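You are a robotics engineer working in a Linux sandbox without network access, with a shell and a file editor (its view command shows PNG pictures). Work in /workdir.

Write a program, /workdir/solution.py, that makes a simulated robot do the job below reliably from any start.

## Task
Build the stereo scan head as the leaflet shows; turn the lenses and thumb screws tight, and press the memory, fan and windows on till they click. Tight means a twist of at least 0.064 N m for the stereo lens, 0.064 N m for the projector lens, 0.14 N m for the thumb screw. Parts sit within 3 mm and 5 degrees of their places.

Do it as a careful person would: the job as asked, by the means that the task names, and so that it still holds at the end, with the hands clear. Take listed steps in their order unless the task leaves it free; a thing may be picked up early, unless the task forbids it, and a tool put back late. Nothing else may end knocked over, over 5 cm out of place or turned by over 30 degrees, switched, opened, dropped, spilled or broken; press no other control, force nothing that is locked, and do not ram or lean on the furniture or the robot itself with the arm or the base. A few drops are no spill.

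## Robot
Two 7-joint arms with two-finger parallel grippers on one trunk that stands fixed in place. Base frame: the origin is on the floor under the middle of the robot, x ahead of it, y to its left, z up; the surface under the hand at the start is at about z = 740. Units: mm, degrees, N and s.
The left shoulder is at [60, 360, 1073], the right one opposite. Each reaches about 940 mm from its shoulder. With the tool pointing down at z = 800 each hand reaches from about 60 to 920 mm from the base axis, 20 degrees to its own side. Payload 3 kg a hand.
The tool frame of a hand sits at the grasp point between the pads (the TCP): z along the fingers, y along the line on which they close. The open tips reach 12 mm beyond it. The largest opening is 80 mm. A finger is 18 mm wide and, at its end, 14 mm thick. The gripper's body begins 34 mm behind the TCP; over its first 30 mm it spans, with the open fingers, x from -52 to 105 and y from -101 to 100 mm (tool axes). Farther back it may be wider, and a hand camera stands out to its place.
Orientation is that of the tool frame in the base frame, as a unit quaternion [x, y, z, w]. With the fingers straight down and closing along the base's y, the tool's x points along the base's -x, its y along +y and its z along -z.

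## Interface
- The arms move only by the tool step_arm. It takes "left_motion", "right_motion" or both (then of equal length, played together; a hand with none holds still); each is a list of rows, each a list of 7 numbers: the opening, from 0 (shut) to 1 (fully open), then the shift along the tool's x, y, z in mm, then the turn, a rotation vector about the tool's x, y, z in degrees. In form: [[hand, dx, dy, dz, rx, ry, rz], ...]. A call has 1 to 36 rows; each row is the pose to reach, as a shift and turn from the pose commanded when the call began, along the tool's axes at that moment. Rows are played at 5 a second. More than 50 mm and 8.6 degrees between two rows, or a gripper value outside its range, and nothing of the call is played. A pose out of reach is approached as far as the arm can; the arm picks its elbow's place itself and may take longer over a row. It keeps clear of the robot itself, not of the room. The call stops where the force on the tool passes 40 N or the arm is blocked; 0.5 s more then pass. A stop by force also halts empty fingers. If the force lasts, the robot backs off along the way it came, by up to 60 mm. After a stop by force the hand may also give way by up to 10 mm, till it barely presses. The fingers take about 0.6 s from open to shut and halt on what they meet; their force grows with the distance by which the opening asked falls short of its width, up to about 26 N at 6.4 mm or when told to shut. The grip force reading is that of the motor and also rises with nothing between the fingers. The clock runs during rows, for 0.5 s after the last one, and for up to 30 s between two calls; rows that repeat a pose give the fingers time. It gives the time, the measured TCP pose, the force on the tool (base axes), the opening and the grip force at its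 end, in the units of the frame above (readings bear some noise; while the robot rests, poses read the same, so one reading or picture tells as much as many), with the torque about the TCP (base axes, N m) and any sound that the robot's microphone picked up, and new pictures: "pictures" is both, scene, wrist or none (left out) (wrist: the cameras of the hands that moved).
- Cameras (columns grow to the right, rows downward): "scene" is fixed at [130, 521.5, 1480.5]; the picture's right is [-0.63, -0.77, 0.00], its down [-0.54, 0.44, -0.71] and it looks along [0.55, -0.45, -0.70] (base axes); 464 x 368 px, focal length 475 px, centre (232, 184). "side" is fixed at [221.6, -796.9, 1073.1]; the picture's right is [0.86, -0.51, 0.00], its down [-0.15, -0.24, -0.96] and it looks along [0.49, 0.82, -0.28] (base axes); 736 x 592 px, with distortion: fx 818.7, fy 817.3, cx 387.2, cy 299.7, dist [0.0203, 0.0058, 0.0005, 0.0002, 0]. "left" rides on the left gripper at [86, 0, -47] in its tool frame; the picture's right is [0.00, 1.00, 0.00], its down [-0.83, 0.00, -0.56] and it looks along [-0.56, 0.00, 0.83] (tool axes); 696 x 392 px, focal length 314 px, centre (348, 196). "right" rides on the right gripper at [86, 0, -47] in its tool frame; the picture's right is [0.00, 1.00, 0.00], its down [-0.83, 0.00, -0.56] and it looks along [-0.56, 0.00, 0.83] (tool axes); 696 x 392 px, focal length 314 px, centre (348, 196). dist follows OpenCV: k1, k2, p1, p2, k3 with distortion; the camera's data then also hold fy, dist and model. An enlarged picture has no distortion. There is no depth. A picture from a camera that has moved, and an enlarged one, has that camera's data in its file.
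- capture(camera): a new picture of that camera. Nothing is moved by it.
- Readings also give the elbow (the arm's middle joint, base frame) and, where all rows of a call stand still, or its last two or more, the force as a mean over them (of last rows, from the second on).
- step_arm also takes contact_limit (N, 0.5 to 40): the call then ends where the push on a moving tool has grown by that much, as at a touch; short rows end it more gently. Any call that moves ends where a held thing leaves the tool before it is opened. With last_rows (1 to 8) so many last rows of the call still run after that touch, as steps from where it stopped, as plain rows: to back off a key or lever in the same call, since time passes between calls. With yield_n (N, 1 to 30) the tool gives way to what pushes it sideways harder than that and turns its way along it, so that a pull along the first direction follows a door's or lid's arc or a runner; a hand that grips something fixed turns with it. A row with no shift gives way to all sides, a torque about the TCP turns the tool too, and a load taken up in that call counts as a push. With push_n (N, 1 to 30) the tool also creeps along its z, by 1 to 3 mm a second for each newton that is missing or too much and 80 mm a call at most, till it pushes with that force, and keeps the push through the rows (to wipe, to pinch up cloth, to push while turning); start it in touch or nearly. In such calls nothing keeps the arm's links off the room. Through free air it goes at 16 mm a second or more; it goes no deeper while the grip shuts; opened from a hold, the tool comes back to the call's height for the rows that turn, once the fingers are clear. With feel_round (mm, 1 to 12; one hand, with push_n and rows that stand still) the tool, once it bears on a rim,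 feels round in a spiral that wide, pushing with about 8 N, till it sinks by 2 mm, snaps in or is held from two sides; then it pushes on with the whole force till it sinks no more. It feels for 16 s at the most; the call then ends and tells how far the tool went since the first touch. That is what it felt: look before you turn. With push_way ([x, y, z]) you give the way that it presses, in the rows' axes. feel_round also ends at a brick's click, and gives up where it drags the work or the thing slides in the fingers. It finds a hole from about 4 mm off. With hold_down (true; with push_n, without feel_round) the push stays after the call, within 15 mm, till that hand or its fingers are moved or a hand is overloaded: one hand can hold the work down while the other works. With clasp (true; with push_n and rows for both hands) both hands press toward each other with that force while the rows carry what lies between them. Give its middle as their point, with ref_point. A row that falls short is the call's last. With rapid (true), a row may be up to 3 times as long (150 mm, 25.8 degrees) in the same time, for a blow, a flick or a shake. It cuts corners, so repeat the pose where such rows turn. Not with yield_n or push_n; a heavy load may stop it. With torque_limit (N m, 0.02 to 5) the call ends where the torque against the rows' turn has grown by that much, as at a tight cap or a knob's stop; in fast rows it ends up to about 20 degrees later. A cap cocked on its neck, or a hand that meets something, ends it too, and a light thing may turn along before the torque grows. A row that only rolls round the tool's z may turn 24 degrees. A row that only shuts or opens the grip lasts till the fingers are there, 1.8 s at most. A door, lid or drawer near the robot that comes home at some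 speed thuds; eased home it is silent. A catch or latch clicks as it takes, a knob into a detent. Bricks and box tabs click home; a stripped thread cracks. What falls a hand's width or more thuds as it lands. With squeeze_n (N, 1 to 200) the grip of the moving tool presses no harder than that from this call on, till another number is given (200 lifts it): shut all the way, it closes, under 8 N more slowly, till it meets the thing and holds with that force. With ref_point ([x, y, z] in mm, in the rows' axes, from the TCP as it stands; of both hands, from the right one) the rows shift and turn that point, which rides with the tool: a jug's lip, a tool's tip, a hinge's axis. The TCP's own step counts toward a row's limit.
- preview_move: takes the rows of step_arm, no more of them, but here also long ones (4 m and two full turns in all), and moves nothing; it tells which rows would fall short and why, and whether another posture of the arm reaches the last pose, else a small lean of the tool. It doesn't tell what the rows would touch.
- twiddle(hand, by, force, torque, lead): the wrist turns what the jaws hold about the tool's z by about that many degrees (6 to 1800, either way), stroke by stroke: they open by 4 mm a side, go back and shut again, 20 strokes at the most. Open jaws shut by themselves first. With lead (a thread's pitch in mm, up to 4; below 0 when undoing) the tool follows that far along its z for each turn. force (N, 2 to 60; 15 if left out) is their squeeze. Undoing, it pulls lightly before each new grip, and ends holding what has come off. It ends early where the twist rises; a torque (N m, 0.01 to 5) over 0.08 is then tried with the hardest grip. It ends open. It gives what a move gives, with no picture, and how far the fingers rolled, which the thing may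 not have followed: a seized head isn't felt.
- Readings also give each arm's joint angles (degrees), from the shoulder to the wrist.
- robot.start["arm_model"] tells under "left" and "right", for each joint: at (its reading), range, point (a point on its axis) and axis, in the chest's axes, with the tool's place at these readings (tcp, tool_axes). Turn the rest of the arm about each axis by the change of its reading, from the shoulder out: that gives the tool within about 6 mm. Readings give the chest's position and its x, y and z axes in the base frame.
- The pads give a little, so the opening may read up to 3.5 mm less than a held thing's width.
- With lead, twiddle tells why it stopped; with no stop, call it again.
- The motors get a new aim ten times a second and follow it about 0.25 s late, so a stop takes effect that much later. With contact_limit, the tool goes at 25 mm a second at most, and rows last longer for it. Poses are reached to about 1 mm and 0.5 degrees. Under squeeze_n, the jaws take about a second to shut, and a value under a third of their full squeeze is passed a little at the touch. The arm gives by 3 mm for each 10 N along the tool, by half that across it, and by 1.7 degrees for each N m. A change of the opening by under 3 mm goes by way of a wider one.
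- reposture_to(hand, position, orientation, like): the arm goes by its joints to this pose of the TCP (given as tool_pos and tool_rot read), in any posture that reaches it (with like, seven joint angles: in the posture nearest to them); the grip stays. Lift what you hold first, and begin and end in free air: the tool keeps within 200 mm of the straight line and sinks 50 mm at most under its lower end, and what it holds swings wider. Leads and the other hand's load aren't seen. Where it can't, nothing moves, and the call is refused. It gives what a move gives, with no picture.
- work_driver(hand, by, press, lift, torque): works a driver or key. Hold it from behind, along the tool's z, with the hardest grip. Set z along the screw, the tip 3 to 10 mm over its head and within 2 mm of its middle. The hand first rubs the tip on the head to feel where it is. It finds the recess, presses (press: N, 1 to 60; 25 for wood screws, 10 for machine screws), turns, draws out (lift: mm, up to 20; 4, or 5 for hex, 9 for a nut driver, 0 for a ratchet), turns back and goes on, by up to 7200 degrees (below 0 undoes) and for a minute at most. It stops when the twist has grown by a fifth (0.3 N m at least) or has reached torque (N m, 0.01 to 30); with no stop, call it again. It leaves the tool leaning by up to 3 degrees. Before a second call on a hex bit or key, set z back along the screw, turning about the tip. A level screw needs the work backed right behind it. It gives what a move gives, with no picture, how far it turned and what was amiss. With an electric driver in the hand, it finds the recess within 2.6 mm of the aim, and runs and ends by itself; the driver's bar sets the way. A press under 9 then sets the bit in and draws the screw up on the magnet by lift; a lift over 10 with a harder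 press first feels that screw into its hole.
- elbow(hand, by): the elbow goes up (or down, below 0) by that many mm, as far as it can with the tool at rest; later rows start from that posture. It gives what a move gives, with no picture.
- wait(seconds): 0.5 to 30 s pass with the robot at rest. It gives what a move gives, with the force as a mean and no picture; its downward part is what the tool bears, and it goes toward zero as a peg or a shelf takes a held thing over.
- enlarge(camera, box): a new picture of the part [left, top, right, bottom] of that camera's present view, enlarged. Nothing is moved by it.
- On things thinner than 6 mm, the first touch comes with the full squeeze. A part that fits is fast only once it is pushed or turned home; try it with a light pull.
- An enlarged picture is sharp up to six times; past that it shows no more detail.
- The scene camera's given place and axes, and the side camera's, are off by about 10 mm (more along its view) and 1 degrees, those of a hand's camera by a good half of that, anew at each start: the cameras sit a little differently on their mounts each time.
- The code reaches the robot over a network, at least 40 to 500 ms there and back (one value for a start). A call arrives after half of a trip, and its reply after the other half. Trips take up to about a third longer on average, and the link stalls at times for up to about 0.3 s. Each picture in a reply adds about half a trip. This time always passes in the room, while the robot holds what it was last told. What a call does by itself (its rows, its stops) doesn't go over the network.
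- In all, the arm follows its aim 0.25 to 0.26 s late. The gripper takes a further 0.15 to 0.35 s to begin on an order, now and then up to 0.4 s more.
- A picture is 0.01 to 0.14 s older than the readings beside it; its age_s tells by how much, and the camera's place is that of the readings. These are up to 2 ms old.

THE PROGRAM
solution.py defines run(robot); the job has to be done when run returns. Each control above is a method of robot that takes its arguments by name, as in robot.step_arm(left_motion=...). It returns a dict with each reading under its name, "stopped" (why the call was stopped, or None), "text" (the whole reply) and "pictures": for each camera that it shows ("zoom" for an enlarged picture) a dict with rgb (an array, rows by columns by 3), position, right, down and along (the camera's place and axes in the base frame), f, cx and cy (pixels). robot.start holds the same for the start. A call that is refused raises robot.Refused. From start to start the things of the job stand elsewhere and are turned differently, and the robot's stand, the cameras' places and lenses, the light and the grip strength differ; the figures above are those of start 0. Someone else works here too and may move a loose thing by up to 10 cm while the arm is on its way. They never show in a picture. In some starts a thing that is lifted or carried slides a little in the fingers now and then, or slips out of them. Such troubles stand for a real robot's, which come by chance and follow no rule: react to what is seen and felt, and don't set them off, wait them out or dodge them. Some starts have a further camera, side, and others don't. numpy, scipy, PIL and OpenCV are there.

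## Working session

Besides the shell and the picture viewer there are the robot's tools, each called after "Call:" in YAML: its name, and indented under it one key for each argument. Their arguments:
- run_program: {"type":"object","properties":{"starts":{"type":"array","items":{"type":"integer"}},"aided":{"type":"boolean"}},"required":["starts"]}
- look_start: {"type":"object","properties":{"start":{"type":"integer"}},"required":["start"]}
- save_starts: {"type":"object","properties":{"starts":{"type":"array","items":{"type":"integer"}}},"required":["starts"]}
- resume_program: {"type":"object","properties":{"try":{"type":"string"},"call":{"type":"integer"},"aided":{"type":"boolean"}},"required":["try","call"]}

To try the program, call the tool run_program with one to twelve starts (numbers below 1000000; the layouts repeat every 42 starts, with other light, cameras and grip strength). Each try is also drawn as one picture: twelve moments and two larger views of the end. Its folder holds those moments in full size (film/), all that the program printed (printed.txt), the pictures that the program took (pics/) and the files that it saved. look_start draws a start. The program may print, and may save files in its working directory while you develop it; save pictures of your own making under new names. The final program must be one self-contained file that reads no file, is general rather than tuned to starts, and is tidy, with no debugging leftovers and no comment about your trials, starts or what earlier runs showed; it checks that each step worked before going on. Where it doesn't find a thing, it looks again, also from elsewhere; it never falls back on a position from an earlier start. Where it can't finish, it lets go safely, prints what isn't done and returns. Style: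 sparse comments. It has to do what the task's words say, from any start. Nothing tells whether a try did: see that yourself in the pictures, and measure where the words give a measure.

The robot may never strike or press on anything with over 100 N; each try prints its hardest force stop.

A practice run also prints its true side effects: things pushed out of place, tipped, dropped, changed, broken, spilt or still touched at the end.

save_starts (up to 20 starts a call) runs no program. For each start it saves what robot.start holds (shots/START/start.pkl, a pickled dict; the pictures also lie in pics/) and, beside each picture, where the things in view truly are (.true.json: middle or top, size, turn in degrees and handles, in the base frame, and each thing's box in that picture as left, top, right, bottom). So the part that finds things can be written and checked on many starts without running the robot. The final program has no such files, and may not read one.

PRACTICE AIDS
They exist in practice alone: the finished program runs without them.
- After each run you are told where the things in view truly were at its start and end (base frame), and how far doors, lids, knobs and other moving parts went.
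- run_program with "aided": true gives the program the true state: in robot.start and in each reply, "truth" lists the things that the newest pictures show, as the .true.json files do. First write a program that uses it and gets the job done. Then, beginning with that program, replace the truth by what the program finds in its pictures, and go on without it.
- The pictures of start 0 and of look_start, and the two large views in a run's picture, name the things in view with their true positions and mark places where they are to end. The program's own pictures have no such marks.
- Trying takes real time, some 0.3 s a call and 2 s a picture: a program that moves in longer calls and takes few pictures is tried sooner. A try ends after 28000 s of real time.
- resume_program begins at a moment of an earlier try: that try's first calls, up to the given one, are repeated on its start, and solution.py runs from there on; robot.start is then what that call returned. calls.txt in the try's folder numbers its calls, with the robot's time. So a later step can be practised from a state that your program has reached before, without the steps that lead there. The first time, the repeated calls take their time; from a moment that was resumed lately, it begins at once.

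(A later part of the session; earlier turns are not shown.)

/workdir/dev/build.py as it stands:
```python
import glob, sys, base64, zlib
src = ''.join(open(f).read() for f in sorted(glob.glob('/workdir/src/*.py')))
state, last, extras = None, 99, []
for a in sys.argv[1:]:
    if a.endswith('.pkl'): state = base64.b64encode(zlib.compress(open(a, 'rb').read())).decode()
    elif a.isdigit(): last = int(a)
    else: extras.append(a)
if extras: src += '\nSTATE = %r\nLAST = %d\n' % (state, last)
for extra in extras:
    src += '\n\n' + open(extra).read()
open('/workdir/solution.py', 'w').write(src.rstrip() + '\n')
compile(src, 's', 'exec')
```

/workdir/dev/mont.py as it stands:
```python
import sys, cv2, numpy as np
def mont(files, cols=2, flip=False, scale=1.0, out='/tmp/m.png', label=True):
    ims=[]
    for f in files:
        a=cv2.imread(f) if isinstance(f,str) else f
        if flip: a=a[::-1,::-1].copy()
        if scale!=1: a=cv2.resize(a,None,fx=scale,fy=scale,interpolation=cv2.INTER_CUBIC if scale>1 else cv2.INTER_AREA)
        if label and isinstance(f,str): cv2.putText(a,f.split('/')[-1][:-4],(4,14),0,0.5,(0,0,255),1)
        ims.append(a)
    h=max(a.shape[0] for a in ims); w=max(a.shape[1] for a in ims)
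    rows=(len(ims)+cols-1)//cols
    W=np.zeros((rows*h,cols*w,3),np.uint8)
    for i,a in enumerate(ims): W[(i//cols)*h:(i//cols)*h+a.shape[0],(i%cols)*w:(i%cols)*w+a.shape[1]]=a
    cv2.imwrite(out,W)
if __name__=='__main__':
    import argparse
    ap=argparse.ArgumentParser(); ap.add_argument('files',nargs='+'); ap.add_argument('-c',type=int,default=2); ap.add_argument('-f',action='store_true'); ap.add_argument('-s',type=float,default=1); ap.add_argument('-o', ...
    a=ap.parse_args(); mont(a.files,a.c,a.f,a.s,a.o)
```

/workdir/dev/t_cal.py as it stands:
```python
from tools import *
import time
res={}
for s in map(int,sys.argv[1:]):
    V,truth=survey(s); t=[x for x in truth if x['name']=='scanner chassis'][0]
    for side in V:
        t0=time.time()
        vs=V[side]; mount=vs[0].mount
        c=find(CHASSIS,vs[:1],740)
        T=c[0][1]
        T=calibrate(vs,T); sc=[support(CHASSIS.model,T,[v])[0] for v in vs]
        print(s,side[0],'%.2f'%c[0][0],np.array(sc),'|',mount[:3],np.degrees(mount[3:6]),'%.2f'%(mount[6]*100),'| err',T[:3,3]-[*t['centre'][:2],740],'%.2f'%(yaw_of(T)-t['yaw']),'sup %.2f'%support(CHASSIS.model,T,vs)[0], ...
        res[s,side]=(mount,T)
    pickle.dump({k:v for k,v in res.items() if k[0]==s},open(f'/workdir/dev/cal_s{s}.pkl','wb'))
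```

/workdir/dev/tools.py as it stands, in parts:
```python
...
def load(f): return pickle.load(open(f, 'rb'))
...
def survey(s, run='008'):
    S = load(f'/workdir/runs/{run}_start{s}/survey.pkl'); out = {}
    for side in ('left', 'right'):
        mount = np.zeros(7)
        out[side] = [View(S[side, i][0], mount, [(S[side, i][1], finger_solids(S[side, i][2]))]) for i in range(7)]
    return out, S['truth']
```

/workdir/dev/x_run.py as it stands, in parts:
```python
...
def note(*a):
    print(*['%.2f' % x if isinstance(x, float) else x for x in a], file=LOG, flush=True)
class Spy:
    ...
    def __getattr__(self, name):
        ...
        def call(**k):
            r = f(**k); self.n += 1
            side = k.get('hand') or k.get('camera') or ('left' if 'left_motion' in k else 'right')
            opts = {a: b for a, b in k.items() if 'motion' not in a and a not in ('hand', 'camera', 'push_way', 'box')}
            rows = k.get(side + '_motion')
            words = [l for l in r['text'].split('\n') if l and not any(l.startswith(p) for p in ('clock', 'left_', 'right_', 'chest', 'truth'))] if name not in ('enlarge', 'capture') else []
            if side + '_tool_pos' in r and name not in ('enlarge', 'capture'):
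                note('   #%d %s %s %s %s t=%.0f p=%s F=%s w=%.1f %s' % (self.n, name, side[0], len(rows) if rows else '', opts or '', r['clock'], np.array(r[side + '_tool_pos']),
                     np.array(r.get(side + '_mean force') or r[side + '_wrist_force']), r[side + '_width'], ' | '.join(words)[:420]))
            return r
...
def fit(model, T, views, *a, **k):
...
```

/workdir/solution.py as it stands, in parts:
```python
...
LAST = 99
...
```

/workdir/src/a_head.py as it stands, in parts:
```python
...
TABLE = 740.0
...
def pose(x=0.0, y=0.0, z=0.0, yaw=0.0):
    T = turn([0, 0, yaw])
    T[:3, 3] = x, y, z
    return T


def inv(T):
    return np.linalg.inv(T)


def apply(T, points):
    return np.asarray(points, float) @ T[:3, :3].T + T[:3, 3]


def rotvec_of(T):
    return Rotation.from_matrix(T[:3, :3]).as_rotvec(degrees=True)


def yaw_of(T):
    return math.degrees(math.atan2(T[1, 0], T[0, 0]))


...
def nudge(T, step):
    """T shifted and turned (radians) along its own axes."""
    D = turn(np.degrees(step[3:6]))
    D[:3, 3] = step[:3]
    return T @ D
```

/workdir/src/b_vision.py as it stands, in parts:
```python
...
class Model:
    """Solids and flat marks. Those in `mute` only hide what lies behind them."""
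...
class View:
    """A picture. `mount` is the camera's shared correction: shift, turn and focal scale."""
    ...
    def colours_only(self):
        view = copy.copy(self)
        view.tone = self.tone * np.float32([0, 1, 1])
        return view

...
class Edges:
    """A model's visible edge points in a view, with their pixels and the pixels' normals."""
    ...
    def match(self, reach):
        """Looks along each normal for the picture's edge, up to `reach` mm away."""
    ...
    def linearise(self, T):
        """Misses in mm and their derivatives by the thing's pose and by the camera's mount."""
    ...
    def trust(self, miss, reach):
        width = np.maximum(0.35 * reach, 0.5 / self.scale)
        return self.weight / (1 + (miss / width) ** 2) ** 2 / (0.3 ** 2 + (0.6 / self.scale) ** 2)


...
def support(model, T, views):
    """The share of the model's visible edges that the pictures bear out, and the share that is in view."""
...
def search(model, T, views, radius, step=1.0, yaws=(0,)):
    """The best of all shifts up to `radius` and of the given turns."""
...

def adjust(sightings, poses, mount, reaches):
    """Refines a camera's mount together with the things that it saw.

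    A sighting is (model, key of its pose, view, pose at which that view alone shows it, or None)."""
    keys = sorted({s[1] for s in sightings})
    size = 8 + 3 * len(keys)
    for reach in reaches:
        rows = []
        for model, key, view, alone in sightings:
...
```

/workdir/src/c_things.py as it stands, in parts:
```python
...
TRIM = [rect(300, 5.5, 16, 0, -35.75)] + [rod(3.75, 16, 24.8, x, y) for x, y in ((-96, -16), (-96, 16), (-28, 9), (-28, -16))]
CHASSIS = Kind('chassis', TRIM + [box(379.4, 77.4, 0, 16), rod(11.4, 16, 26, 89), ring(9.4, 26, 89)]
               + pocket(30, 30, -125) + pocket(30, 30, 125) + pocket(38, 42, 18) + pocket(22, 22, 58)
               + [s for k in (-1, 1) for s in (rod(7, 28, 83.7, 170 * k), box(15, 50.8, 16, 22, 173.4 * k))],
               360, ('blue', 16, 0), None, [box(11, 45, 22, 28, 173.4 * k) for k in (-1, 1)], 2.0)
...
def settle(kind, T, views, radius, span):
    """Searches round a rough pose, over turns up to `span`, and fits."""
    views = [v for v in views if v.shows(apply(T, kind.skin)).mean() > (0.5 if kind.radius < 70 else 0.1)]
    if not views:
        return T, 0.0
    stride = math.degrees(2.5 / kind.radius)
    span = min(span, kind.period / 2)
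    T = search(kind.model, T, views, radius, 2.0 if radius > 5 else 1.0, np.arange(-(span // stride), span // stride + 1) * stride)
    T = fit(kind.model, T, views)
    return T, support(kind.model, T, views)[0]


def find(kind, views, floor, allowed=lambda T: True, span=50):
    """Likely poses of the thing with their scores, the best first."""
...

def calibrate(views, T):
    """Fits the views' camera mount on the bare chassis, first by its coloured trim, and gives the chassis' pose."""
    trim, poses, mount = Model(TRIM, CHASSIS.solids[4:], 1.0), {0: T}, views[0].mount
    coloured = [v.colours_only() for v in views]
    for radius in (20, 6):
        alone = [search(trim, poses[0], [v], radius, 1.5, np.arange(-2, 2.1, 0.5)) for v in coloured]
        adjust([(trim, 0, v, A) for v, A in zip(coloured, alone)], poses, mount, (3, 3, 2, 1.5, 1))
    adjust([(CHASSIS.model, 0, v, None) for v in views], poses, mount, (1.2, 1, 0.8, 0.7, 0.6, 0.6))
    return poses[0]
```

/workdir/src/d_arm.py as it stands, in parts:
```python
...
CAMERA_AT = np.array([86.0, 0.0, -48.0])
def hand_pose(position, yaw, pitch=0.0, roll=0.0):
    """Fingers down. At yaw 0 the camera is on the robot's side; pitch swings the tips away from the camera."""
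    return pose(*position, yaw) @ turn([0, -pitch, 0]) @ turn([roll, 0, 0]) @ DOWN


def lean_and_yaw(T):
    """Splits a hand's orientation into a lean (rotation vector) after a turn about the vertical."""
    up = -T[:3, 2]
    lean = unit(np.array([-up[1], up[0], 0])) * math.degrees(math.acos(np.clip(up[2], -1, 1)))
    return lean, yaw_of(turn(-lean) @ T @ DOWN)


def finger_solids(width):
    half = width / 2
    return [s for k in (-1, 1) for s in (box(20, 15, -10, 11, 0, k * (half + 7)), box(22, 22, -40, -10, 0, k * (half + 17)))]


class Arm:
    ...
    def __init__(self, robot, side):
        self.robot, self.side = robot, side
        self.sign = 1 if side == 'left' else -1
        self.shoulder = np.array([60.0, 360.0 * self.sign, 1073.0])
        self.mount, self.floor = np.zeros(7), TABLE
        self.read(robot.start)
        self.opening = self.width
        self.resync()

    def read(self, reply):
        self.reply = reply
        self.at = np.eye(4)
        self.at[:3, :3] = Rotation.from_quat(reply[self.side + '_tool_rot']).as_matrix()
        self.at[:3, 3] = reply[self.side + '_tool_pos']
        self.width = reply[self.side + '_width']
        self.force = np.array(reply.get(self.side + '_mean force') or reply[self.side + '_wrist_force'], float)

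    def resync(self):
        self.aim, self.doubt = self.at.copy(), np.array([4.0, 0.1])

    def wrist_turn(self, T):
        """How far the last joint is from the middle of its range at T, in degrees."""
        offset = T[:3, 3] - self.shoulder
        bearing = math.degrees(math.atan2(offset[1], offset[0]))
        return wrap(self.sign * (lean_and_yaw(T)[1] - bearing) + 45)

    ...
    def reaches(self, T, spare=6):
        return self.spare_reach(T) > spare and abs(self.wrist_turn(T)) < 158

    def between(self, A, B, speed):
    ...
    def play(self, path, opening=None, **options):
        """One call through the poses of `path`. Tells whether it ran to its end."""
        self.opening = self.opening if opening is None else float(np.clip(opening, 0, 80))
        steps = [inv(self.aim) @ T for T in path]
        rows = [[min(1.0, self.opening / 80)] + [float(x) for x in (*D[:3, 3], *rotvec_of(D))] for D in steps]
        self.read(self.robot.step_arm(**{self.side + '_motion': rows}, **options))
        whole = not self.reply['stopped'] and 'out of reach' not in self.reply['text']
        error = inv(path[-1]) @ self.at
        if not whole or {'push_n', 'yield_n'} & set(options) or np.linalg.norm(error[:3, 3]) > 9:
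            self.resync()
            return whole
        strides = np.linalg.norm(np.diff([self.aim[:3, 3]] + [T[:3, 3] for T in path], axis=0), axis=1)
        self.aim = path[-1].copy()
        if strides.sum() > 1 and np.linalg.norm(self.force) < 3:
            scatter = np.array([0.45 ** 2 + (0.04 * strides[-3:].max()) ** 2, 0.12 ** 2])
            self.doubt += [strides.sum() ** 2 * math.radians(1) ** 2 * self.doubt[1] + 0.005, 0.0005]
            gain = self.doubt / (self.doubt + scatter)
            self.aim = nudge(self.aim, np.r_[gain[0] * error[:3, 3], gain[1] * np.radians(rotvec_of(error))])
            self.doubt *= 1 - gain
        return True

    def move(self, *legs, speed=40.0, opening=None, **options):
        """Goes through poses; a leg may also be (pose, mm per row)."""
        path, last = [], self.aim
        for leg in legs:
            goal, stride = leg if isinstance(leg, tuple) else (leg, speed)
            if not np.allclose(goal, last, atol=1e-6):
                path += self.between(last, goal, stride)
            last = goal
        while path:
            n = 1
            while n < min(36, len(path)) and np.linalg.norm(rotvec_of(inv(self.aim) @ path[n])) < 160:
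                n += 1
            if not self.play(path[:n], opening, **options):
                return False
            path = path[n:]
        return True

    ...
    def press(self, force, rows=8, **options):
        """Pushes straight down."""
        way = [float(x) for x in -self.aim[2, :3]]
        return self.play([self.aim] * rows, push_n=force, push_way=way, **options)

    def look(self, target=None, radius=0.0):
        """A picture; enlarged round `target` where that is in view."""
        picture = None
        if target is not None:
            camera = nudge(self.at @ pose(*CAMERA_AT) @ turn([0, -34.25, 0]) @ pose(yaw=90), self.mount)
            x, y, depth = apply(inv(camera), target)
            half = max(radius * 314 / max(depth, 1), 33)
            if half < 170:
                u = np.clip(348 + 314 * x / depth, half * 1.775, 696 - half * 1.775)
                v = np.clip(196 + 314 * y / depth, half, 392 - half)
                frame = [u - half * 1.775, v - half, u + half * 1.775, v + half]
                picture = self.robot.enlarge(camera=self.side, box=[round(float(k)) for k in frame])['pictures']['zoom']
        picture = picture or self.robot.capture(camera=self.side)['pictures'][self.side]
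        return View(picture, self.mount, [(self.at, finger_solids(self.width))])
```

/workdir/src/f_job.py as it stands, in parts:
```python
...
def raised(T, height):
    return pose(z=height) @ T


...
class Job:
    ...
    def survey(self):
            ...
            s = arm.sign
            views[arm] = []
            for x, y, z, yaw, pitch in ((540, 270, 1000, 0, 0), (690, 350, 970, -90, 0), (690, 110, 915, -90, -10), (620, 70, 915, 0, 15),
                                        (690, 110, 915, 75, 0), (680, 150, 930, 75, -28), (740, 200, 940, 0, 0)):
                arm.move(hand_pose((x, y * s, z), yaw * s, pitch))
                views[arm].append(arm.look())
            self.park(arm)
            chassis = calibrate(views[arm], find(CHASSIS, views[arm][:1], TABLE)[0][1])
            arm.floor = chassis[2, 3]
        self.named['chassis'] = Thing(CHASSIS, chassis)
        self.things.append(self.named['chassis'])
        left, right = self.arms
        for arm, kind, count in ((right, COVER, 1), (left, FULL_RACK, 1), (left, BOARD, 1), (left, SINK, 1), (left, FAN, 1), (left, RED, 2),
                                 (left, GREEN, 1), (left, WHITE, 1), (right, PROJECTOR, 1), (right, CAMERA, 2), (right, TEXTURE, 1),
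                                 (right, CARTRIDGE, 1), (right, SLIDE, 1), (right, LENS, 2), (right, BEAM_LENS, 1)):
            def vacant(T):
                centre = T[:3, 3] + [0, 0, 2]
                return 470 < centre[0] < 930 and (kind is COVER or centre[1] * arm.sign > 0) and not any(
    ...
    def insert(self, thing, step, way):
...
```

```bash
cd /workdir && python3 - <<'EOF'
p='/workdir/src/b_vision.py'
s=open(p).read()
a=s.index('def adjust(')
s=s[:a]+'''def adjust(model, T, views, reaches, alone=None):
    """Refines the views' camera mount together with the pose of a thing on the table.

    `alone` gives the poses at which each view by itself shows the thing, while the mount is still far off."""
    mount, prior = views[0].mount, 1 / np.square([8, 8, 10, 0.02, 0.02, 0.02, 0.01, 30, 30, 0.05])
    for reach in reaches:
        terms = []
        for view, A in zip(views, alone or [T] * len(views)):
            m = Edges(model, A, view).match(reach)
            m.points = apply(T @ inv(A), m.points)
            miss, by_pose, by_mount = m.linearise(T)
            terms.append((m, miss, np.c_[by_mount, by_pose[:, [0, 1, 5]]]))
        step = np.zeros(10)
        for k in range(6):
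            H, b = np.diag(prior), -prior * np.r_[mount, 0, 0, 0]
            for m, miss, J in terms:
                w = m.trust(miss - J @ step, 40 / 2 ** k if alone else reach)
                H, b = H + (J.T * w) @ J, b + (J.T * w) @ miss
            step = np.linalg.solve(H, b)
        mount += step[:7]
        T, alone = nudge(T, [*step[7:9], 0, 0, 0, step[9]]), None
    return T


'''
open(p,'w').write(s)
p='/workdir/src/c_things.py'
s=open(p).read()
a=s.index('def calibrate(')
s=s[:a]+'''def calibrate(views, T):
    """Fits the views' camera mount on the bare chassis, first by its coloured trim, and gives the chassis' pose."""
    trim, coloured = Model(TRIM, CHASSIS.solids[4:], 1.0), [v.colours_only() for v in views]
    for radius in (20, 6):
        alone = [search(trim, T, [v], radius, 1.5, np.arange(-2, 2.1, 0.5)) for v in coloured]
        T = adjust(trim, T, coloured, (3, 3, 2, 1.5, 1), alone)
    return adjust(CHASSIS.model, T, views, (1.5, 1.2, 1.2, 1, 1, 0.8, 0.7, 0.6, 0.6))


'''
open(p,'w').write(s)
EOF
cd dev; (python3 t_cal.py 0 1 2 3 4 > /tmp/a.txt &  python3 t_cal.py 5 6 7 8 9 > /tmp/b.txt; wait); cat /tmp/a.txt /tmp/b.txt
```

```text
0 l 0.53 [0.71 0.68 0.66 0.68 0.75 0.61 0.75] | [-4.68  0.27 -0.24] [-0.01 -0.35 -0.14] -0.52 | err [ 0.2   0.22 -0.  ] -0.45 sup 0.69 7s
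0 r 0.48 [0.58 0.61 0.65 0.56 0.63 0.68 0.47] | [-3.14 -0.96  0.26] [ 0.66 -0.3  -0.57] -0.03 | err [0.25 0.1  0.  ] -0.40 sup 0.60 6s
1 l 0.48 [0.52 0.54 0.58 0.53 0.6  0.5  0.59] | [ 4.47  0.61 -4.2 ] [-0.37  0.37  0.17] -1.13 | err [ 0.87  0.02 -0.  ] -0.18 sup 0.55 7s
1 r 0.53 [0.7  0.71 0.68 0.68 0.68 0.73 0.68] | [ 1.33  0.36 -6.78] [-0.16 -0.06 -0.49] 0.04 | err [ 0.13  0.1  -0.  ] -0.18 sup 0.69 6s
2 l 0.45 [0.68 0.64 0.69 0.65 0.67 0.58 0.75] | [ -3.29   0.88 -15.21] [ 0.27  0.42 -0.43] 0.03 | err [-0.71 -0.28  0.  ] -0.23 sup 0.67 6s
2 r 0.39 [0.65 0.63 0.71 0.62 0.63 0.67 0.65] | [ 1.63 -2.17 13.04] [ 0.23  0.24 -0.09] 0.10 | err [-0.14 -0.38  0.  ] -0.24 sup 0.65 6s
3 l 0.45 [0.68 0.67 0.67 0.69 0.7  0.55 0.73] | [-2.08  1.15 -3.38] [-0.39 -0.42 -0.05] -0.16 | err [ 0.18 -0.24  0.  ] 0.13 sup 0.67 7s
3 r 0.66 [0.68 0.68 0.67 0.67 0.67 0.7  0.64] | [1.8  1.74 3.5 ] [0.05 0.53 0.02] -0.29 | err [ 0.13  0.52 -0.  ] 0.18 sup 0.67 6s
4 l 0.40 [0.68 0.65 0.64 0.63 0.67 0.63 0.65] | [8.82 2.07 6.09] [ 0.09 -0.04  0.67] 0.82 | err [-1.15 -0.15  0.  ] -0.52 sup 0.65 6s
4 r 0.47 [0.54 0.6  0.6  0.57 0.65 0.72 0.61] | [-4.22  4.36  9.03] [ 0.38 -0.68 -0.34] -0.84 | err [-0.47 -0.07  0.  ] -0.45 sup 0.60 5s
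5 l 0.53 [0.58 0.62 0.68 0.56 0.63 0.49 0.68] | [-3.94  2.27  6.04] [-0.7   0.05 -0.28] -1.36 | err [ 0.18 -0.52 -0.  ] 0.31 sup 0.60 7s
5 r 0.45 [0.55 0.5  0.56 0.57 0.56 0.61 0.59] | [-2.86 -1.52  1.79] [-0.8  -0.33 -0.27] 0.23 | err [-0.02 -0.65  0.  ] 0.27 sup 0.56 7s
6 l 0.47 [0.53 0.56 0.57 0.53 0.62 0.57 0.59] | [-6.39 -0.54 -4.26] [ 0.    0.32 -0.19] -0.20 | err [-1.35 -0.01 -0.  ] -0.13 sup 0.56 7s
6 r 0.59 [0.6  0.61 0.63 0.57 0.61 0.66 0.59] | [-4.7   3.56 -3.4 ] [-0.05 -0.41 -0.55] -0.59 | err [-1.05 -0.07 -0.  ] 0.02 sup 0.61 6s
7 l 0.56 [0.68 0.65 0.7  0.67 0.71 0.69 0.82] | [ 0.52 -3.86  7.44] [-0.42 -0.07  0.05] 0.30 | err [0.76 0.24 0.  ] -0.43 sup 0.68 6s
7 r 0.66 [0.68 0.7  0.69 0.67 0.69 0.72 0.7 ] | [ 1.93 -3.26 -2.38] [-0.37  0.   -0.63] 0.04 | err [0.31 0.36 0.  ] -0.51 sup 0.69 6s
8 l 0.48 [0.64 0.57 0.65 0.58 0.64 0.6  0.68] | [-4.9   0.94 -8.87] [0.36 0.4  0.22] 0.41 | err [0.27 0.49 0.  ] -0.30 sup 0.62 7s
8 r 0.39 [0.68 0.67 0.67 0.64 0.66 0.72 0.63] | [  5.16   1.94 -16.2 ] [-0.06 -0.37 -0.01] -0.08 | err [0.46 0.07 0.  ] -0.33 sup 0.67 6s
9 l 0.58 [0.66 0.66 0.71 0.66 0.7  0.53 0.71] | [-1.12  1.46 -7.6 ] [0.27 0.   0.9 ] -0.20 | err [-0.22  0.5   0.  ] -0.20 sup 0.66 6s
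9 r 0.51 [0.57 0.54 0.56 0.55 0.58 0.64 0.58] | [2.13 2.37 0.04] [-0.37  0.59 -0.65] 0.13 | err [-0.57 -0.23 -0.  ] -0.02 sup 0.57 6s
```

```bash
cd /workdir && cat > dev/e_settle.py <<'EOF'
def experiment(job):
    out={}
    arm=job.arms[0]; s=1
    for i,(x, y, z, yaw, pitch) in enumerate(((540, 270, 1000, 0, 0), (690, 350, 970, -90, 0), (690, 110, 915, -90, -10), (620, 70, 915, 0, 15),
                                        (690, 110, 915, 75, 0), (680, 150, 930, 75, -28), (740, 200, 940, 0, 0))):
        arm.move(hand_pose((x, y * s, z), yaw * s, pitch))
        A=arm.at.copy()
        r=job.robot.capture(camera='left')
        if i==0: note(list(r), {k:v for k,v in r['pictures']['left'].items() if k!='rgb'})
        v=View(r['pictures']['left'],arm.mount)
        line=[(inv(A)@v.given)[:3,3], r['pictures']['left'].get('age_s')]
        for k in range(2):
            arm.read(job.robot.wait(seconds=0.5)); line+=[(inv(A)@arm.at)[:3,3],rotvec_of(inv(A)@arm.at)]
        v=arm.look(); line.append((inv(arm.at)@v.given)[:3,3])
        note('S',*line)
        out['left',i]=(v.picture,arm.at,arm.width)
    pickle.dump(out,open('survey.pkl','wb'))
EOF
python3 dev/build.py dev/x_run.py dev/e_settle.py runs/009_start0/ck_032.pkl
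```

```text
(no output)
```

Call:
resume_program:
  try: "009_start0"
  call: 32

```text
start 0: the program ran to its end; ended at 101 s after 35 calls; force stops 0; side effects: none; picture: runs/011_start0/film.png
truly, at the start (base frame, mm): scanner chassis middle [696.0, 22.0, 782.0], turned -97.0 degrees; processor board middle [798.0, 235.0, 746.0], turned -90.0 degrees; copper heat sink middle [526.0, 221.0, 750.0], turned -88.0 degrees; camera module middle [567.0, -158.0, 756.0], turned -91.0 degrees; camera module middle [574.0, -298.0, 756.0], turned -72.0 degrees; pattern projector middle [528.0, -381.0, 755.0], turned -105.0 degrees; stripe slide middle [627.0, -261.0, 748.0], turned -71.0 degrees; texture camera middle [815.0, -314.0, 768.0], turned -99.0 degrees; drying cartridge middle [636.0, -391.0, 755.0], turned -91.0 degrees; scanner cover middle [858.0, -14.0, 776.0], turned -99.0 degrees; cooling fan middle [674.0, 274.0, 746.0], turned -79.0 degrees; memory module middle [874.0, 284.0, 770.0], turned -98.0 degrees; stereo lens middle [685.0, -259.0, 757.0], turned -107.0 degrees; stereo lens middle [666.0, -332.0, 757.0], turned -110.0 degrees; projector lens middle [781.0, -251.0, 757.0], turned -111.0 degrees; thumb screw middle [884.0, 359.0, 758.0], turned -98.0 degrees
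truly, at the end (base frame, mm): scanner chassis middle [696.0, 22.0, 782.0], turned -97.0 degrees; processor board middle [798.0, 235.0, 746.0], turned -90.0 degrees; copper heat sink middle [526.0, 221.0, 750.0], turned -88.0 degrees; camera module middle [567.0, -158.0, 756.0], turned -91.0 degrees; camera module middle [574.0, -298.0, 756.0], turned -72.0 degrees; pattern projector middle [528.0, -381.0, 755.0], turned -105.0 degrees; stripe slide middle [627.0, -261.0, 748.0], turned -71.0 degrees; texture camera middle [815.0, -314.0, 768.0], turned -99.0 degrees; drying cartridge middle [636.0, -391.0, 755.0], turned -91.0 degrees; scanner cover middle [858.0, -14.0, 776.0], turned -99.0 degrees; cooling fan middle [674.0, 274.0, 746.0], turned -79.0 degrees; memory module middle [874.0, 284.0, 770.0], turned -98.0 degrees; stereo lens middle [685.0, -259.0, 757.0], turned -107.0 degrees; stereo lens middle [666.0, -332.0, 757.0], turned -110.0 degrees; projector lens middle [781.0, -251.0, 757.0], turned -111.0 degrees; thumb screw middle [884.0, 359.0, 758.0], turned -98.0 degrees
```

```bash
cd /workdir/runs/011_start0 && grep -v "^   #" log.txt | cut -c1-600
```

```text
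['stopped', 'text', 'taken', 'pictures'] {'position': array([ 452.9,  272.8, 1046.8]), 'right': array([-0.,  1.,  0.]), 'down': array([0.83, 0.  , 0.56]), 'along': array([ 0.56,  0.  , -0.83]), 'f': 314.2, 'cx': 348.0, 'cy': 196.0, 'age_s': 0.127}
S [ 85.9    1.04 -48.2 ] 0.13 [-0.1 -0.1  0.3] [ 0.11 -0.11  0.11] [-0.1 -0.1  0.3] [ 0.11 -0.11  0.11] [ 85.8    0.67 -48.47]
S [ 86.53  -0.34 -48.32] 0.13 [-0.  -0.1 -0.1] [ 0.  0. -0.] [-0.  -0.1 -0.1] [ 0.  0. -0.] [ 86.43  -0.34 -48.42]
S [ 86.19  -0.94 -48.59] 0.14 [-0.06 -1.   -0.22] [ 0.07 -0.07  0.09] [-0.06 -1.   -0.22] [ 0.07 -0.07  0.09] [ 86.37  -0.13 -48.34]
S [ 85.99  -0.21 -47.99] 0.13 [ 0.27 -0.8   0.24] [-0.08 -0.    0.24] [ 0.27 -0.8   0.24] [-0.08 -0.    0.24] [ 85.74   0.4  -48.13]
S [ 85.5    0.09 -48.47] 0.11 [-0.08 -0.29 -0.1 ] [-0.  0. -0.] [-0.08 -0.29  0.  ] [-0.  0. -0.] [ 85.58   0.38 -48.67]
S [ 85.95   0.06 -48.2 ] 0.13 [-0.11 -0.07 -0.06] [-0. -0.  0.] [-0.11 -0.07 -0.06] [-0. -0.  0.] [ 86.06   0.13 -48.14]
S [ 85.9   -0.27 -49.1 ] 0.13 [-0.2 -0.5 -0.4] [ 0.    0.   -0.23] [-0.2 -0.5 -0.4] [ 0.    0.   -0.23] [ 86.1    0.57 -48.5 ]
```

```bash
cd /workdir && ls runs/011_start0 runs/011_start0/pics | head -40; cat runs/011_start0/pics/$(ls runs/011_start0/pics | grep json | tail -1); python3 - <<'EOF'
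import sys; sys.path.insert(0,'dev')
from tools import *
S=load('runs/011_start0/survey.pkl'); mount=np.zeros(7)
vs=[View(S['left',i][0], mount, [(S['left',i][1], finger_solids(80))]) for i in range(7)]
for i in range(7):
    D=inv(S['left',i][1])@vs[i].given; print(D[:3,3],rotvec_of(D), S['left',i][1][:3,3])
T=calibrate(vs,find(CHASSIS,vs[:1],740)[0][1])
print(mount[:3],np.degrees(mount[3:6]),mount[6]*100,T[:3,3],yaw_of(T),[round(support(CHASSIS.model,T,[v])[0],2) for v in vs])
for v in vs:
    F=fit(CHASSIS.model,T,[v],np.array([5,5,5,1e-5,1e-5,.1]),(1.5,1,.7,.6)); D=inv(T)@F; print(F[:3,3]-T[:3,3],rotvec_of(D),support(CHASSIS.model,F,[v]))
V,_=survey(0); vs=V['left']; T=calibrate(vs,T); mount=vs[0].mount
print(mount[:3],np.degrees(mount[3:6]),mount[6]*100,T[:3,3],yaw_of(T))
for v in vs:
    F=fit(CHASSIS.model,T,[v],np.array([5,5,5,1e-5,1e-5,.1]),(1.5,1,.7,.6)); D=inv(T)@F; print(F[:3,3]-T[:3,3],rotvec_of(D),support(CHASSIS.model,F,[v]))
EOF
```

```text
runs/011_start0:
calls.txt
film
film.png
log.txt
pics
printed.txt
solution.py
survey.pkl

runs/011_start0/pics:
044_left.json
044_left.png
048_left.json
048_left.png
050_left.json
050_left.png
054_left.json
054_left.png
057_left.json
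057_left.png
060_left.json
060_left.png
063_left.json
063_left.png
066_left.json
066_left.png
069_left.json
069_left.png
072_left.json
072_left.png
075_left.json
075_left.png
078_left.json
078_left.png
081_left.json
081_left.png
084_left.json
084_left.png
{"position": [654.0, 198.8, 987.8], "right": [-0.0011, 1.0, 0.0009], "down": [0.8264, 0.0005, 0.563], "along": [0.563, 0.0013, -0.8264], "f": 314.2, "cx": 348.0, "cy": 196.0, "age_s": 0.109}[ 85.8    0.67 -48.47] [-26.8  -26.83  87.05] [538.9 272.2 998.3]
[ 86.43  -0.34 -48.42] [-26.77 -26.83  87.1 ] [687.3 350.1 969.9]
[ 86.37  -0.13 -48.34] [-26.89 -26.83  87.06] [690.  108.9 913.4]
[ 85.74   0.4  -48.13] [-26.78 -26.81  87.02] [620.8  69.7 916.4]
[ 85.58   0.38 -48.67] [-26.8  -26.8   87.11] [690.3 108.8 913.8]
[ 86.06   0.13 -48.14] [-26.83 -26.82  87.05] [679.7 148.7 931.1]
[ 86.1    0.57 -48.5 ] [-26.78 -26.9   87.09] [740.1 198.5 939.3]
[-4.22  0.87 -0.67] [ 0.11 -0.4  -0.16] -0.23063755937668776 [696.16  22.51 740.  ] -97.44997563139405 [np.float64(0.69), np.float64(0.67), np.float64(0.72), np.float64(0.65), np.float64(0.73), np.float64(0.63), np.float64(0.75)]
[0.17 0.04 0.06] [-0.   -0.   -0.02] (np.float64(0.6984625655633168), 0.8814432989690721)
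[-0.07  0.77  0.58] [-0.   -0.    0.01] (np.float64(0.6732499898855613), 0.8948096885813149)
[-0.07  0.23  0.26] [-0.    0.   -0.01] (np.float64(0.732084552869166), 0.8612926652142339)
[0.37 0.06 0.05] [0. 0. 0.] (np.float64(0.6975725943943193), 0.9894598155467721)
[0.08 0.2  0.06] [-0. -0. -0.] (np.float64(0.7426118042047607), 0.3819918144611187)
[-0.47 -0.37  0.03] [-0.    0.   -0.11] (np.float64(0.7622698055613294), 0.5998655010087425)
[-0.09 -0.01  0.04] [-0.   -0.   -0.03] (np.float64(0.756265462787284), 0.5787694388100068)
[-4.68  0.27 -0.24] [-0.01 -0.35 -0.14] -0.5201951880785964 [696.2   22.22 740.  ] -97.45246553486388
[ 0.14 -0.05 -0.  ] [-0.   -0.   -0.05] (np.float64(0.714956543380541), 0.8936855670103093)
[-0.04 -0.79 -0.94] [-0.  0. -0.] (np.float64(0.6813058410598829), 0.8685121107266436)
[0.03 0.84 0.83] [-0.   -0.    0.03] (np.float64(0.7408509151626079), 0.8627450980392157)
[0.02 0.25 0.32] [-0.    0.   -0.06] (np.float64(0.7061346890839157), 0.9861477572559367)
[ 0.01  0.22 -0.21] [-0.    0.   -0.02] (np.float64(0.7575613726643656), 0.37968643490115883)
[-0.31 -0.55  0.41] [-0.    0.   -0.17] (np.float64(0.7658521391788898), 0.594885598923284)
[ 0.02 -0.15 -0.17] [-0.    0.    0.01] (np.float64(0.7631335857567327), 0.5790540540540541)
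```

```bash
cd /workdir && python3 - <<'EOF'
import sys; sys.path.insert(0,'dev')
from tools import *
S=load('runs/011_start0/survey.pkl')
for w in (0,0.5,1):
    mount=np.zeros(7)
    vs=[View(S['left',i][0], mount, [(S['left',i][1], finger_solids(80))]) for i in range(7)]
    for i in range(7):
        p=apply(S['left',i][1],[86,0,-48.4]); vs[i].given[:3,3]=(1-w)*vs[i].given[:3,3]+w*p
    T=calibrate(vs,pose(696,22,740,-97.4))
    print(w,mount[:3],np.degrees(mount[3:6]),mount[6]*100,T[:3,3],yaw_of(T),np.array([support(CHASSIS.model,T,[v])[0] for v in vs]))
    print(*[fit(CHASSIS.model,T,[v],reaches=(1.5,1,.7,.6))[:2,3]-T[:2,3] for v in vs])
EOF
grep -n "" runs/011_start0/calls.txt | tail -5; cat runs/011_start0/printed.txt | head
```

```text
0 [-4.22  0.87 -0.66] [ 0.11 -0.4  -0.16] -0.232255088521677 [696.16  22.51 740.  ] -97.45061281366344 [0.69 0.67 0.72 0.65 0.73 0.62 0.75]
[ 0.22 -0.01] [-0.07  0.16] [-0.06  0.11] [0.39 0.04] [0.09 0.23] [-0.47 -0.38] [-0.08 -0.03]
0.5 [-4.02  0.66 -1.15] [ 0.06 -0.44 -0.16] 0.036868833549085746 [696.22  22.33 740.  ] -97.45696798216002 [0.7  0.67 0.72 0.68 0.74 0.69 0.75]
[ 0.15 -0.05] [-0.06  0.11] [-0.03  0.12] [0.27 0.02] [0.08 0.11] [-0.47 -0.05] [-0.1  -0.03]
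1 [-3.9   0.52 -1.38] [ 0.03 -0.46 -0.15] 0.17507975034753492 [696.23  22.19 740.  ] -97.48182521769994 [0.7  0.67 0.72 0.69 0.72 0.7  0.75]
[-0.02 -0.13] [0.03 0.07] [0.03 0.11] [ 0.15 -0.  ] [ 0.11 -0.07] [-0.44  0.18] [-0.11 -0.07]
63:63 97.2 s step_arm
64:64 97.4 s capture
65:65 98.9 s wait
66:66 100.2 s wait
67:67 100.4 s capture
```

```bash
cd /workdir
python3 - <<'EOF'
p='/workdir/src/d_arm.py'
s=open(p).read()
s=s.replace('''                path += self.between(last, goal, stride)
            last = goal
''','''                path += self.between(last, goal, stride)
            last = goal
        path += [last] * 2
''')
s=s.replace("        return View(picture, self.mount, [","        return View(dict(picture, position=apply(self.at, CAMERA_AT)), self.mount, [")
s=s.replace("strides[-3:].max()","strides[-5:].max()")
s=s.replace("self.mount, self.floor = np.zeros(7), TABLE","self.mount = np.zeros(7)")
s=s.replace("(lean_and_yaw(T)[1] - bearing) + 45)","(lean_and_yaw(T)[1] - bearing) + 48)").replace("abs(self.wrist_turn(T)) < 158","abs(self.wrist_turn(T)) < 168")
open(p,'w').write(s)
p='/workdir/src/f_job.py'
s=open(p).read()
s=s.replace("            arm.floor = chassis[2, 3]\n","").replace("arm.floor","TABLE")
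open(p,'w').write(s)
p='/workdir/src/c_things.py'
s=open(p).read()
s=s.replace("mean() > (0.5 if kind.radius < 70 else 0.1)]","mean() > (0.25 if kind.radius < 70 else 0.05)]")
open(p,'w').write(s)
EOF
cat > dev/e_ins.py <<'EOF'
def experiment(job):
    arm=job.arms[0]; arm.opening=0; arm.resync()
    H=hand_pose((706.2,97.0,789),82.55)
    for mode in ('yield','feel','wiggle'):
        for dx,dy in ((0,0),(1,0),(0,-1.5),(-2,1.5)):
            arm.move((raised(arm.aim,max(0,792-arm.aim[2,3])),3))
            arm.move((pose(dx,dy,3)@H,3),(pose(dx,dy,0)@H,2))
            a=arm.at[:3,3].copy()
            if mode=='yield': arm.press(4,12,yield_n=1)
            elif mode=='feel': arm.press(6,3,feel_round=3)
            else:
                P=arm.aim
                arm.play([P@pose(r*math.cos(t),r*math.sin(t)) for r,t in zip(np.linspace(0,2,24),np.arange(24)*1.1)]+[P]*3,push_n=3,yield_n=2)
            note('RES',mode,dx,dy,a-H[:3,3],arm.at[:3,3]-H[:3,3],arm.force,rotvec_of(inv(H)@arm.at))
    arm.move((raised(arm.aim,15),3))
EOF
python3 dev/build.py dev/x_run.py dev/e_ins.py runs/009_start0/ck_032.pkl
```

```text
(no output)
```

Call:
resume_program:
  try: "009_start0"
  call: 41

```text
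start 0: the program ran to its end; ended at 217 s after 37 calls; force stops 0; side effects: sc board is still touched; picture: runs/012_start0/film.png
truly, at the start (base frame, mm): scanner chassis middle [696.0, 22.0, 782.0], turned -97.0 degrees; processor board middle [798.0, 235.0, 746.0], turned -90.0 degrees; copper heat sink middle [526.0, 221.0, 750.0], turned -88.0 degrees; camera module middle [567.0, -158.0, 756.0], turned -91.0 degrees; camera module middle [574.0, -298.0, 756.0], turned -72.0 degrees; pattern projector middle [528.0, -381.0, 755.0], turned -105.0 degrees; stripe slide middle [627.0, -261.0, 748.0], turned -71.0 degrees; texture camera middle [815.0, -314.0, 768.0], turned -99.0 degrees; drying cartridge middle [636.0, -391.0, 755.0], turned -91.0 degrees; scanner cover middle [858.0, -14.0, 776.0], turned -99.0 degrees; cooling fan middle [674.0, 274.0, 746.0], turned -79.0 degrees; memory module middle [874.0, 284.0, 770.0], turned -98.0 degrees; stereo lens middle [685.0, -259.0, 757.0], turned -107.0 degrees; stereo lens middle [666.0, -332.0, 757.0], turned -110.0 degrees; projector lens middle [781.0, -251.0, 757.0], turned -111.0 degrees; thumb screw middle [884.0, 359.0, 758.0], turned -98.0 degrees
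truly, at the end (base frame, mm): scanner chassis middle [696.0, 23.0, 782.0], turned -97.0 degrees; processor board middle [703.0, 85.0, 787.0], turned -97.0 degrees; copper heat sink middle [526.0, 221.0, 750.0], turned -88.0 degrees; camera module middle [567.0, -158.0, 756.0], turned -91.0 degrees; camera module middle [574.0, -298.0, 756.0], turned -72.0 degrees; pattern projector middle [528.0, -381.0, 755.0], turned -105.0 degrees; stripe slide middle [627.0, -261.0, 748.0], turned -71.0 degrees; texture camera middle [815.0, -314.0, 768.0], turned -99.0 degrees; drying cartridge middle [636.0, -391.0, 755.0], turned -91.0 degrees; scanner cover middle [858.0, -14.0, 776.0], turned -99.0 degrees; cooling fan middle [674.0, 274.0, 746.0], turned -79.0 degrees; memory module middle [874.0, 284.0, 770.0], turned -98.0 degrees; stereo lens middle [685.0, -259.0, 757.0], turned -107.0 degrees; stereo lens middle [666.0, -332.0, 757.0], turned -110.0 degrees; projector lens middle [781.0, -251.0, 757.0], turned -111.0 degrees; thumb screw middle [884.0, 359.0, 758.0], turned -98.0 degrees
```

```bash
cd /workdir/runs/012_start0 && sed -i 's/[a-z]* joints allow a turn[^|]*//' log.txt; grep "RES\|push_n\|Trace\|Err\|efus" log.txt | cut -c1-400; cd /workdir; sed -i "s/for p in ('clock', /for p in ('left joints', 'right joints', 'clock', /" dev/x_run.py
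```

```text
   #35 step_arm l 12 {'push_n': 4, 'yield_n': 1} t=111 p=[706.3  97.6 781.3] F=[-0.5   0.72  2.14] w=32.8 
RES yield 0 0 [ 0.2  0.4 -0.5] [ 0.1  0.6 -7.7] [-0.5   0.72  2.14] [ 0.08 -0.09  0.09]
   #38 step_arm l 12 {'push_n': 4, 'yield_n': 1} t=118 p=[708.7  97.  788.2] F=[0.   0.21 3.32] w=32.8 
RES yield 1 0 [ 1.6 -0.1 -0.3] [ 2.5  0.  -0.8] [0.   0.21 3.32] [-0.16  0.01 -0.23]
   #41 step_arm l 12 {'push_n': 4, 'yield_n': 1} t=125 p=[706.3  97.7 781.2] F=[0.1  1.04 1.88] w=32.8 
RES yield 0 -1.50 [-0.5 -0.2  0.1] [ 0.1  0.7 -7.8] [0.1  1.04 1.88] [0.17 0.15 0.25]
   #44 step_arm l 12 {'push_n': 4, 'yield_n': 1} t=132 p=[704.   97.8 788.1] F=[-0.92  0.13  3.56] w=32.8 
RES yield -2 1.50 [-2.2  0.6  0.3] [-2.2  0.8 -0.9] [-0.92  0.13  3.56] [-0.16  0.01  0.09]
   #47 step_arm l 3 {'push_n': 6, 'feel_round': 3} t=139 p=[706.6  98.2 781.3] F=[-1.76  0.72  3.66] w=32.8 | the left tool went since the first touch: [-0.6, 1.4, -6.2] | stopped in row 3 (left hand): it sank and bears again, or is held from two sides; the commanded pose is now the measured one
RES feel 0 0 [0.9 0.1 0.1] [ 0.4  1.2 -7.7] [-1.76  0.72  3.66] [ 0.08 -0.09  0.09]
   #50 step_arm l 3 {'push_n': 6, 'feel_round': 3} t=146 p=[706.4  97.5 781.1] F=[-1.77  0.72  3.73] w=32.8 | the left tool went since the first touch: [-0.7, 0.5, -6.2] | stopped in row 3 (left hand): it sank and bears again, or is held from two sides; the commanded pose is now the measured one
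RES feel 1 0 [ 1.   0.2 -0.4] [ 0.2  0.5 -7.9] [-1.77  0.72  3.73] [-0.01 -0.16 -0.23]
   #53 step_arm l 3 {'push_n': 6, 'feel_round': 3} t=167 p=[708.9  91.4 785.1] F=[-0.38 -0.62  5.6 ] w=32.8 | the left tool went since the first touch: [0.9, -1.2, -3.0]
RES feel 0 -1.50 [ 1.7 -3.7 -0.3] [ 2.7 -5.6 -3.9] [-0.38 -0.62  5.6 ] [ 0.03  0.49 -3.96]
   #56 step_arm l 3 {'push_n': 6, 'feel_round': 3} t=175 p=[706.4  99.6 782. ] F=[-0.14 -0.01  4.16] w=32.8 | the left tool went since the first touch: [2.4, 1.4, -7.1] | stopped in row 3 (left hand): it sank and bears again, or is held from two sides; the commanded pose is now the measured one
RES feel -2 1.50 [-2.4  1.2  0.5] [ 0.2  2.6 -7. ] [-0.14 -0.01  4.16] [-0.45 -0.7   0.09]
   #59 step_arm l 27 {'push_n': 3, 'yield_n': 2} t=185 p=[705.6  98.4 788.2] F=[0.81 2.04 2.24] w=32.8 
RES wiggle 0 0 [-0.3 -0.1  1.1] [-0.6  1.4 -0.8] [0.81 2.04 2.24] [ 0.05 -0.41  0.09]
   #62 step_arm l 27 {'push_n': 3, 'yield_n': 2} t=195 p=[706.5  98.9 781.7] F=[-0.7   0.99  2.74] w=32.8 
RES wiggle 1 0 [1.2 0.6 0.3] [ 0.3  1.9 -7.3] [-0.7   0.99  2.74] [-0.19 -0.47 -0.07]
   #65 step_arm l 27 {'push_n': 3, 'yield_n': 2} t=205 p=[706.9  96.4 789.1] F=[ 0.18 -0.67  3.13] w=32.8 
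RES wiggle 0 -1.50 [ 0.7 -0.8  0.2] [ 0.7 -0.6  0.1] [ 0.18 -0.67  3.13] [-0.14  0.33  0.09]
   #68 step_arm l 27 {'push_n': 3, 'yield_n': 2} t=214 p=[705.9  99.  781.8] F=[-0.16  0.87  4.14] w=32.8 
RES wiggle -2 1.50 [-0.5  1.1  0.8] [-0.3  2.  -7.2] [-0.16  0.87  4.14] [ 0.03 -0.73 -0.07]
```

```bash
cd /workdir/runs/012_start0 && cut -c1-130 log.txt | grep -v RES
```

```text
   #33 step_arm l 2  t=106 p=[706.4  97.1 788.4] F=[ 0.19 -0.16 -0.25] w=32.8 
   #34 step_arm l 6  t=108 p=[706.4  97.4 788.5] F=[ 0.37  0.28 -0.27] w=32.8 
   #35 step_arm l 12 {'push_n': 4, 'yield_n': 1} t=111 p=[706.3  97.6 781.3] F=[-0.5   0.72  2.14] w=32.8 
   #36 step_arm l 6  t=113 p=[704.9  97.8 789.1] F=[-0.11  0.22 -0.3 ] w=32.8 
   #37 step_arm l 6  t=115 p=[707.8  96.9 788.7] F=[ 0.15 -0.2  -0.13] w=32.8 
   #38 step_arm l 12 {'push_n': 4, 'yield_n': 1} t=118 p=[708.7  97.  788.2] F=[0.   0.21 3.32] w=32.8 
   #39 step_arm l 4  t=120 p=[708.4  96.8 790. ] F=[-0.11 -0.17 -0.37] w=32.8 
   #40 step_arm l 6  t=122 p=[705.7  96.8 789.1] F=[-0.17  0.    0.05] w=32.8 
   #41 step_arm l 12 {'push_n': 4, 'yield_n': 1} t=125 p=[706.3  97.7 781.2] F=[0.1  1.04 1.88] w=32.8 
   #42 step_arm l 6  t=127 p=[706.2  98.7 789.5] F=[-0.04  0.29 -0.33] w=32.8 
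   #43 step_arm l 6  t=129 p=[704.   97.6 789.3] F=[ 0.04 -0.11 -0.68] w=32.8 
   #44 step_arm l 12 {'push_n': 4, 'yield_n': 1} t=132 p=[704.   97.8 788.1] F=[-0.92  0.13  3.56] w=32.8 
   #45 step_arm l 4  t=134 p=[702.4  97.4 790.3] F=[ 0.37 -0.24 -0.23] w=32.8 
   #46 step_arm l 6  t=136 p=[707.1  97.1 789.1] F=[ 0.77 -0.25  0.36] w=32.8 
   #47 step_arm l 3 {'push_n': 6, 'feel_round': 3} t=139 p=[706.6  98.2 781.3] F=[-1.76  0.72  3.66] w=32.8 | the left tool went s
   #48 step_arm l 6  t=141 p=[706.4  97.9 791.7] F=[ 0.08  0.59 -0.22] w=32.8 
   #49 step_arm l 5  t=143 p=[707.2  97.2 788.6] F=[ 0.1   0.09 -0.44] w=32.8 
   #50 step_arm l 3 {'push_n': 6, 'feel_round': 3} t=146 p=[706.4  97.5 781.1] F=[-1.77  0.72  3.73] w=32.8 | the left tool went s
   #51 step_arm l 6  t=148 p=[706.4  98.  791.7] F=[ 0.14  0.17 -0.11] w=32.8 
   #52 step_arm l 5  t=150 p=[707.9  93.3 788.7] F=[ 0.07  0.06 -0.37] w=32.8 
   #53 step_arm l 3 {'push_n': 6, 'feel_round': 3} t=167 p=[708.9  91.4 785.1] F=[-0.38 -0.62  5.6 ] w=32.8 | the left tool went s
   #54 step_arm l 5  t=169 p=[708.   90.7 788.3] F=[-0.16  0.29  0.  ] w=32.8 
   #55 step_arm l 8  t=171 p=[703.8  98.2 789.5] F=[-0.05 -0.01 -0.23] w=32.8 
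   #56 step_arm l 3 {'push_n': 6, 'feel_round': 3} t=175 p=[706.4  99.6 782. ] F=[-0.14 -0.01  4.16] w=32.8 | the left tool went s
   #57 step_arm l 6  t=177 p=[706.9  99.2 790.3] F=[ 0.05 -0.12 -0.26] w=32.8 
   #58 step_arm l 5  t=179 p=[705.9  96.9 790.1] F=[ 0.07  0.15 -0.5 ] w=32.8 
   #59 step_arm l 27 {'push_n': 3, 'yield_n': 2} t=185 p=[705.6  98.4 788.2] F=[0.81 2.04 2.24] w=32.8 
   #60 step_arm l 4  t=187 p=[705.7  97.6 790.4] F=[ 0.08 -0.18 -0.2 ] w=32.8 
   #61 step_arm l 5  t=188 p=[707.4  97.6 789.3] F=[ 0.11  0.05 -0.26] w=32.8 
   #62 step_arm l 27 {'push_n': 3, 'yield_n': 2} t=195 p=[706.5  98.9 781.7] F=[-0.7   0.99  2.74] w=32.8 
   #63 step_arm l 6  t=197 p=[706.1  98.5 790.5] F=[-0.32  0.   -0.21] w=32.8 
   #64 step_arm l 6  t=199 p=[706.9  96.2 789.2] F=[-0.44  0.13  2.27] w=32.8 
   #65 step_arm l 27 {'push_n': 3, 'yield_n': 2} t=205 p=[706.9  96.4 789.1] F=[ 0.18 -0.67  3.13] w=32.8 
   #66 step_arm l 3  t=206 p=[705.5  96.6 791.1] F=[-0.35 -0.01 -0.19] w=32.8 
   #67 step_arm l 5  t=208 p=[705.7  98.1 789.8] F=[ 0.43  0.01 -0.38] w=32.8 
   #68 step_arm l 27 {'push_n': 3, 'yield_n': 2} t=214 p=[705.9  99.  781.8] F=[-0.16  0.87  4.14] w=32.8 
   #69 step_arm l 7  t=216 p=[704.8  98.9 796.3] F=[ 0.08 -0.16 -0.13] w=32.8 
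```

```bash
cd /workdir && cat > dev/e_tiny.py <<'EOF'
def experiment(job):
    arm=job.arms[0]; arm.resync(); R=job.robot
    rng=np.random.default_rng(0)
    arm.move(hand_pose((600,200,900),20))
    def go(rows,**k):
        a=arm.at.copy(); arm.read(R.step_arm(left_motion=rows,**k)); return (inv(a)@arm.at)[:3,3]-rows[-1][1:4], rotvec_of(inv(a)@arm.at)
    for n,size,k in ((1,0.2,{}),(1,0.8,{}),(4,0.8,{}),(16,0.8,{}),(1,0.8,dict(yield_n=5)),(1,0.8,dict(contact_limit=10))):
        E=[];A=[]
        for i in range(10):
            t=rng.uniform(0,6.28); d=size*np.array([math.cos(t),math.sin(t),0])
            rows=[[1.0,*map(float,d*(j+1)/n),0,0,0] for j in range(n)]; rows+=[rows[-1]]*2
            e,a=go(rows,**k); E.append(e);A.append(a)
        note('RES',n,size,k,np.sqrt(np.mean(np.square(E),0)),np.sqrt(np.mean(np.square(A),0)), np.array(E)[:,0])
    E=[go([[1.0,0,0,0,0,0,0]]*3)[0] for i in range(4)]; note('RES still',np.array(E).ravel())
    E=[go([[w,0,0,0,0,0,0]]*3)[0] for w in (0.5,0.3,0.6,1.0)]; note('RES grip',np.array(E).ravel())
    E=[go([[1.0,0,0,0,0,0,0]]*4,push_n=3)[0] for i in range(4)]; note('RES push',np.array(E).ravel())
EOF
python3 dev/build.py dev/x_run.py dev/e_tiny.py runs/009_start0/ck_032.pkl
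```

```text
(no output)
```

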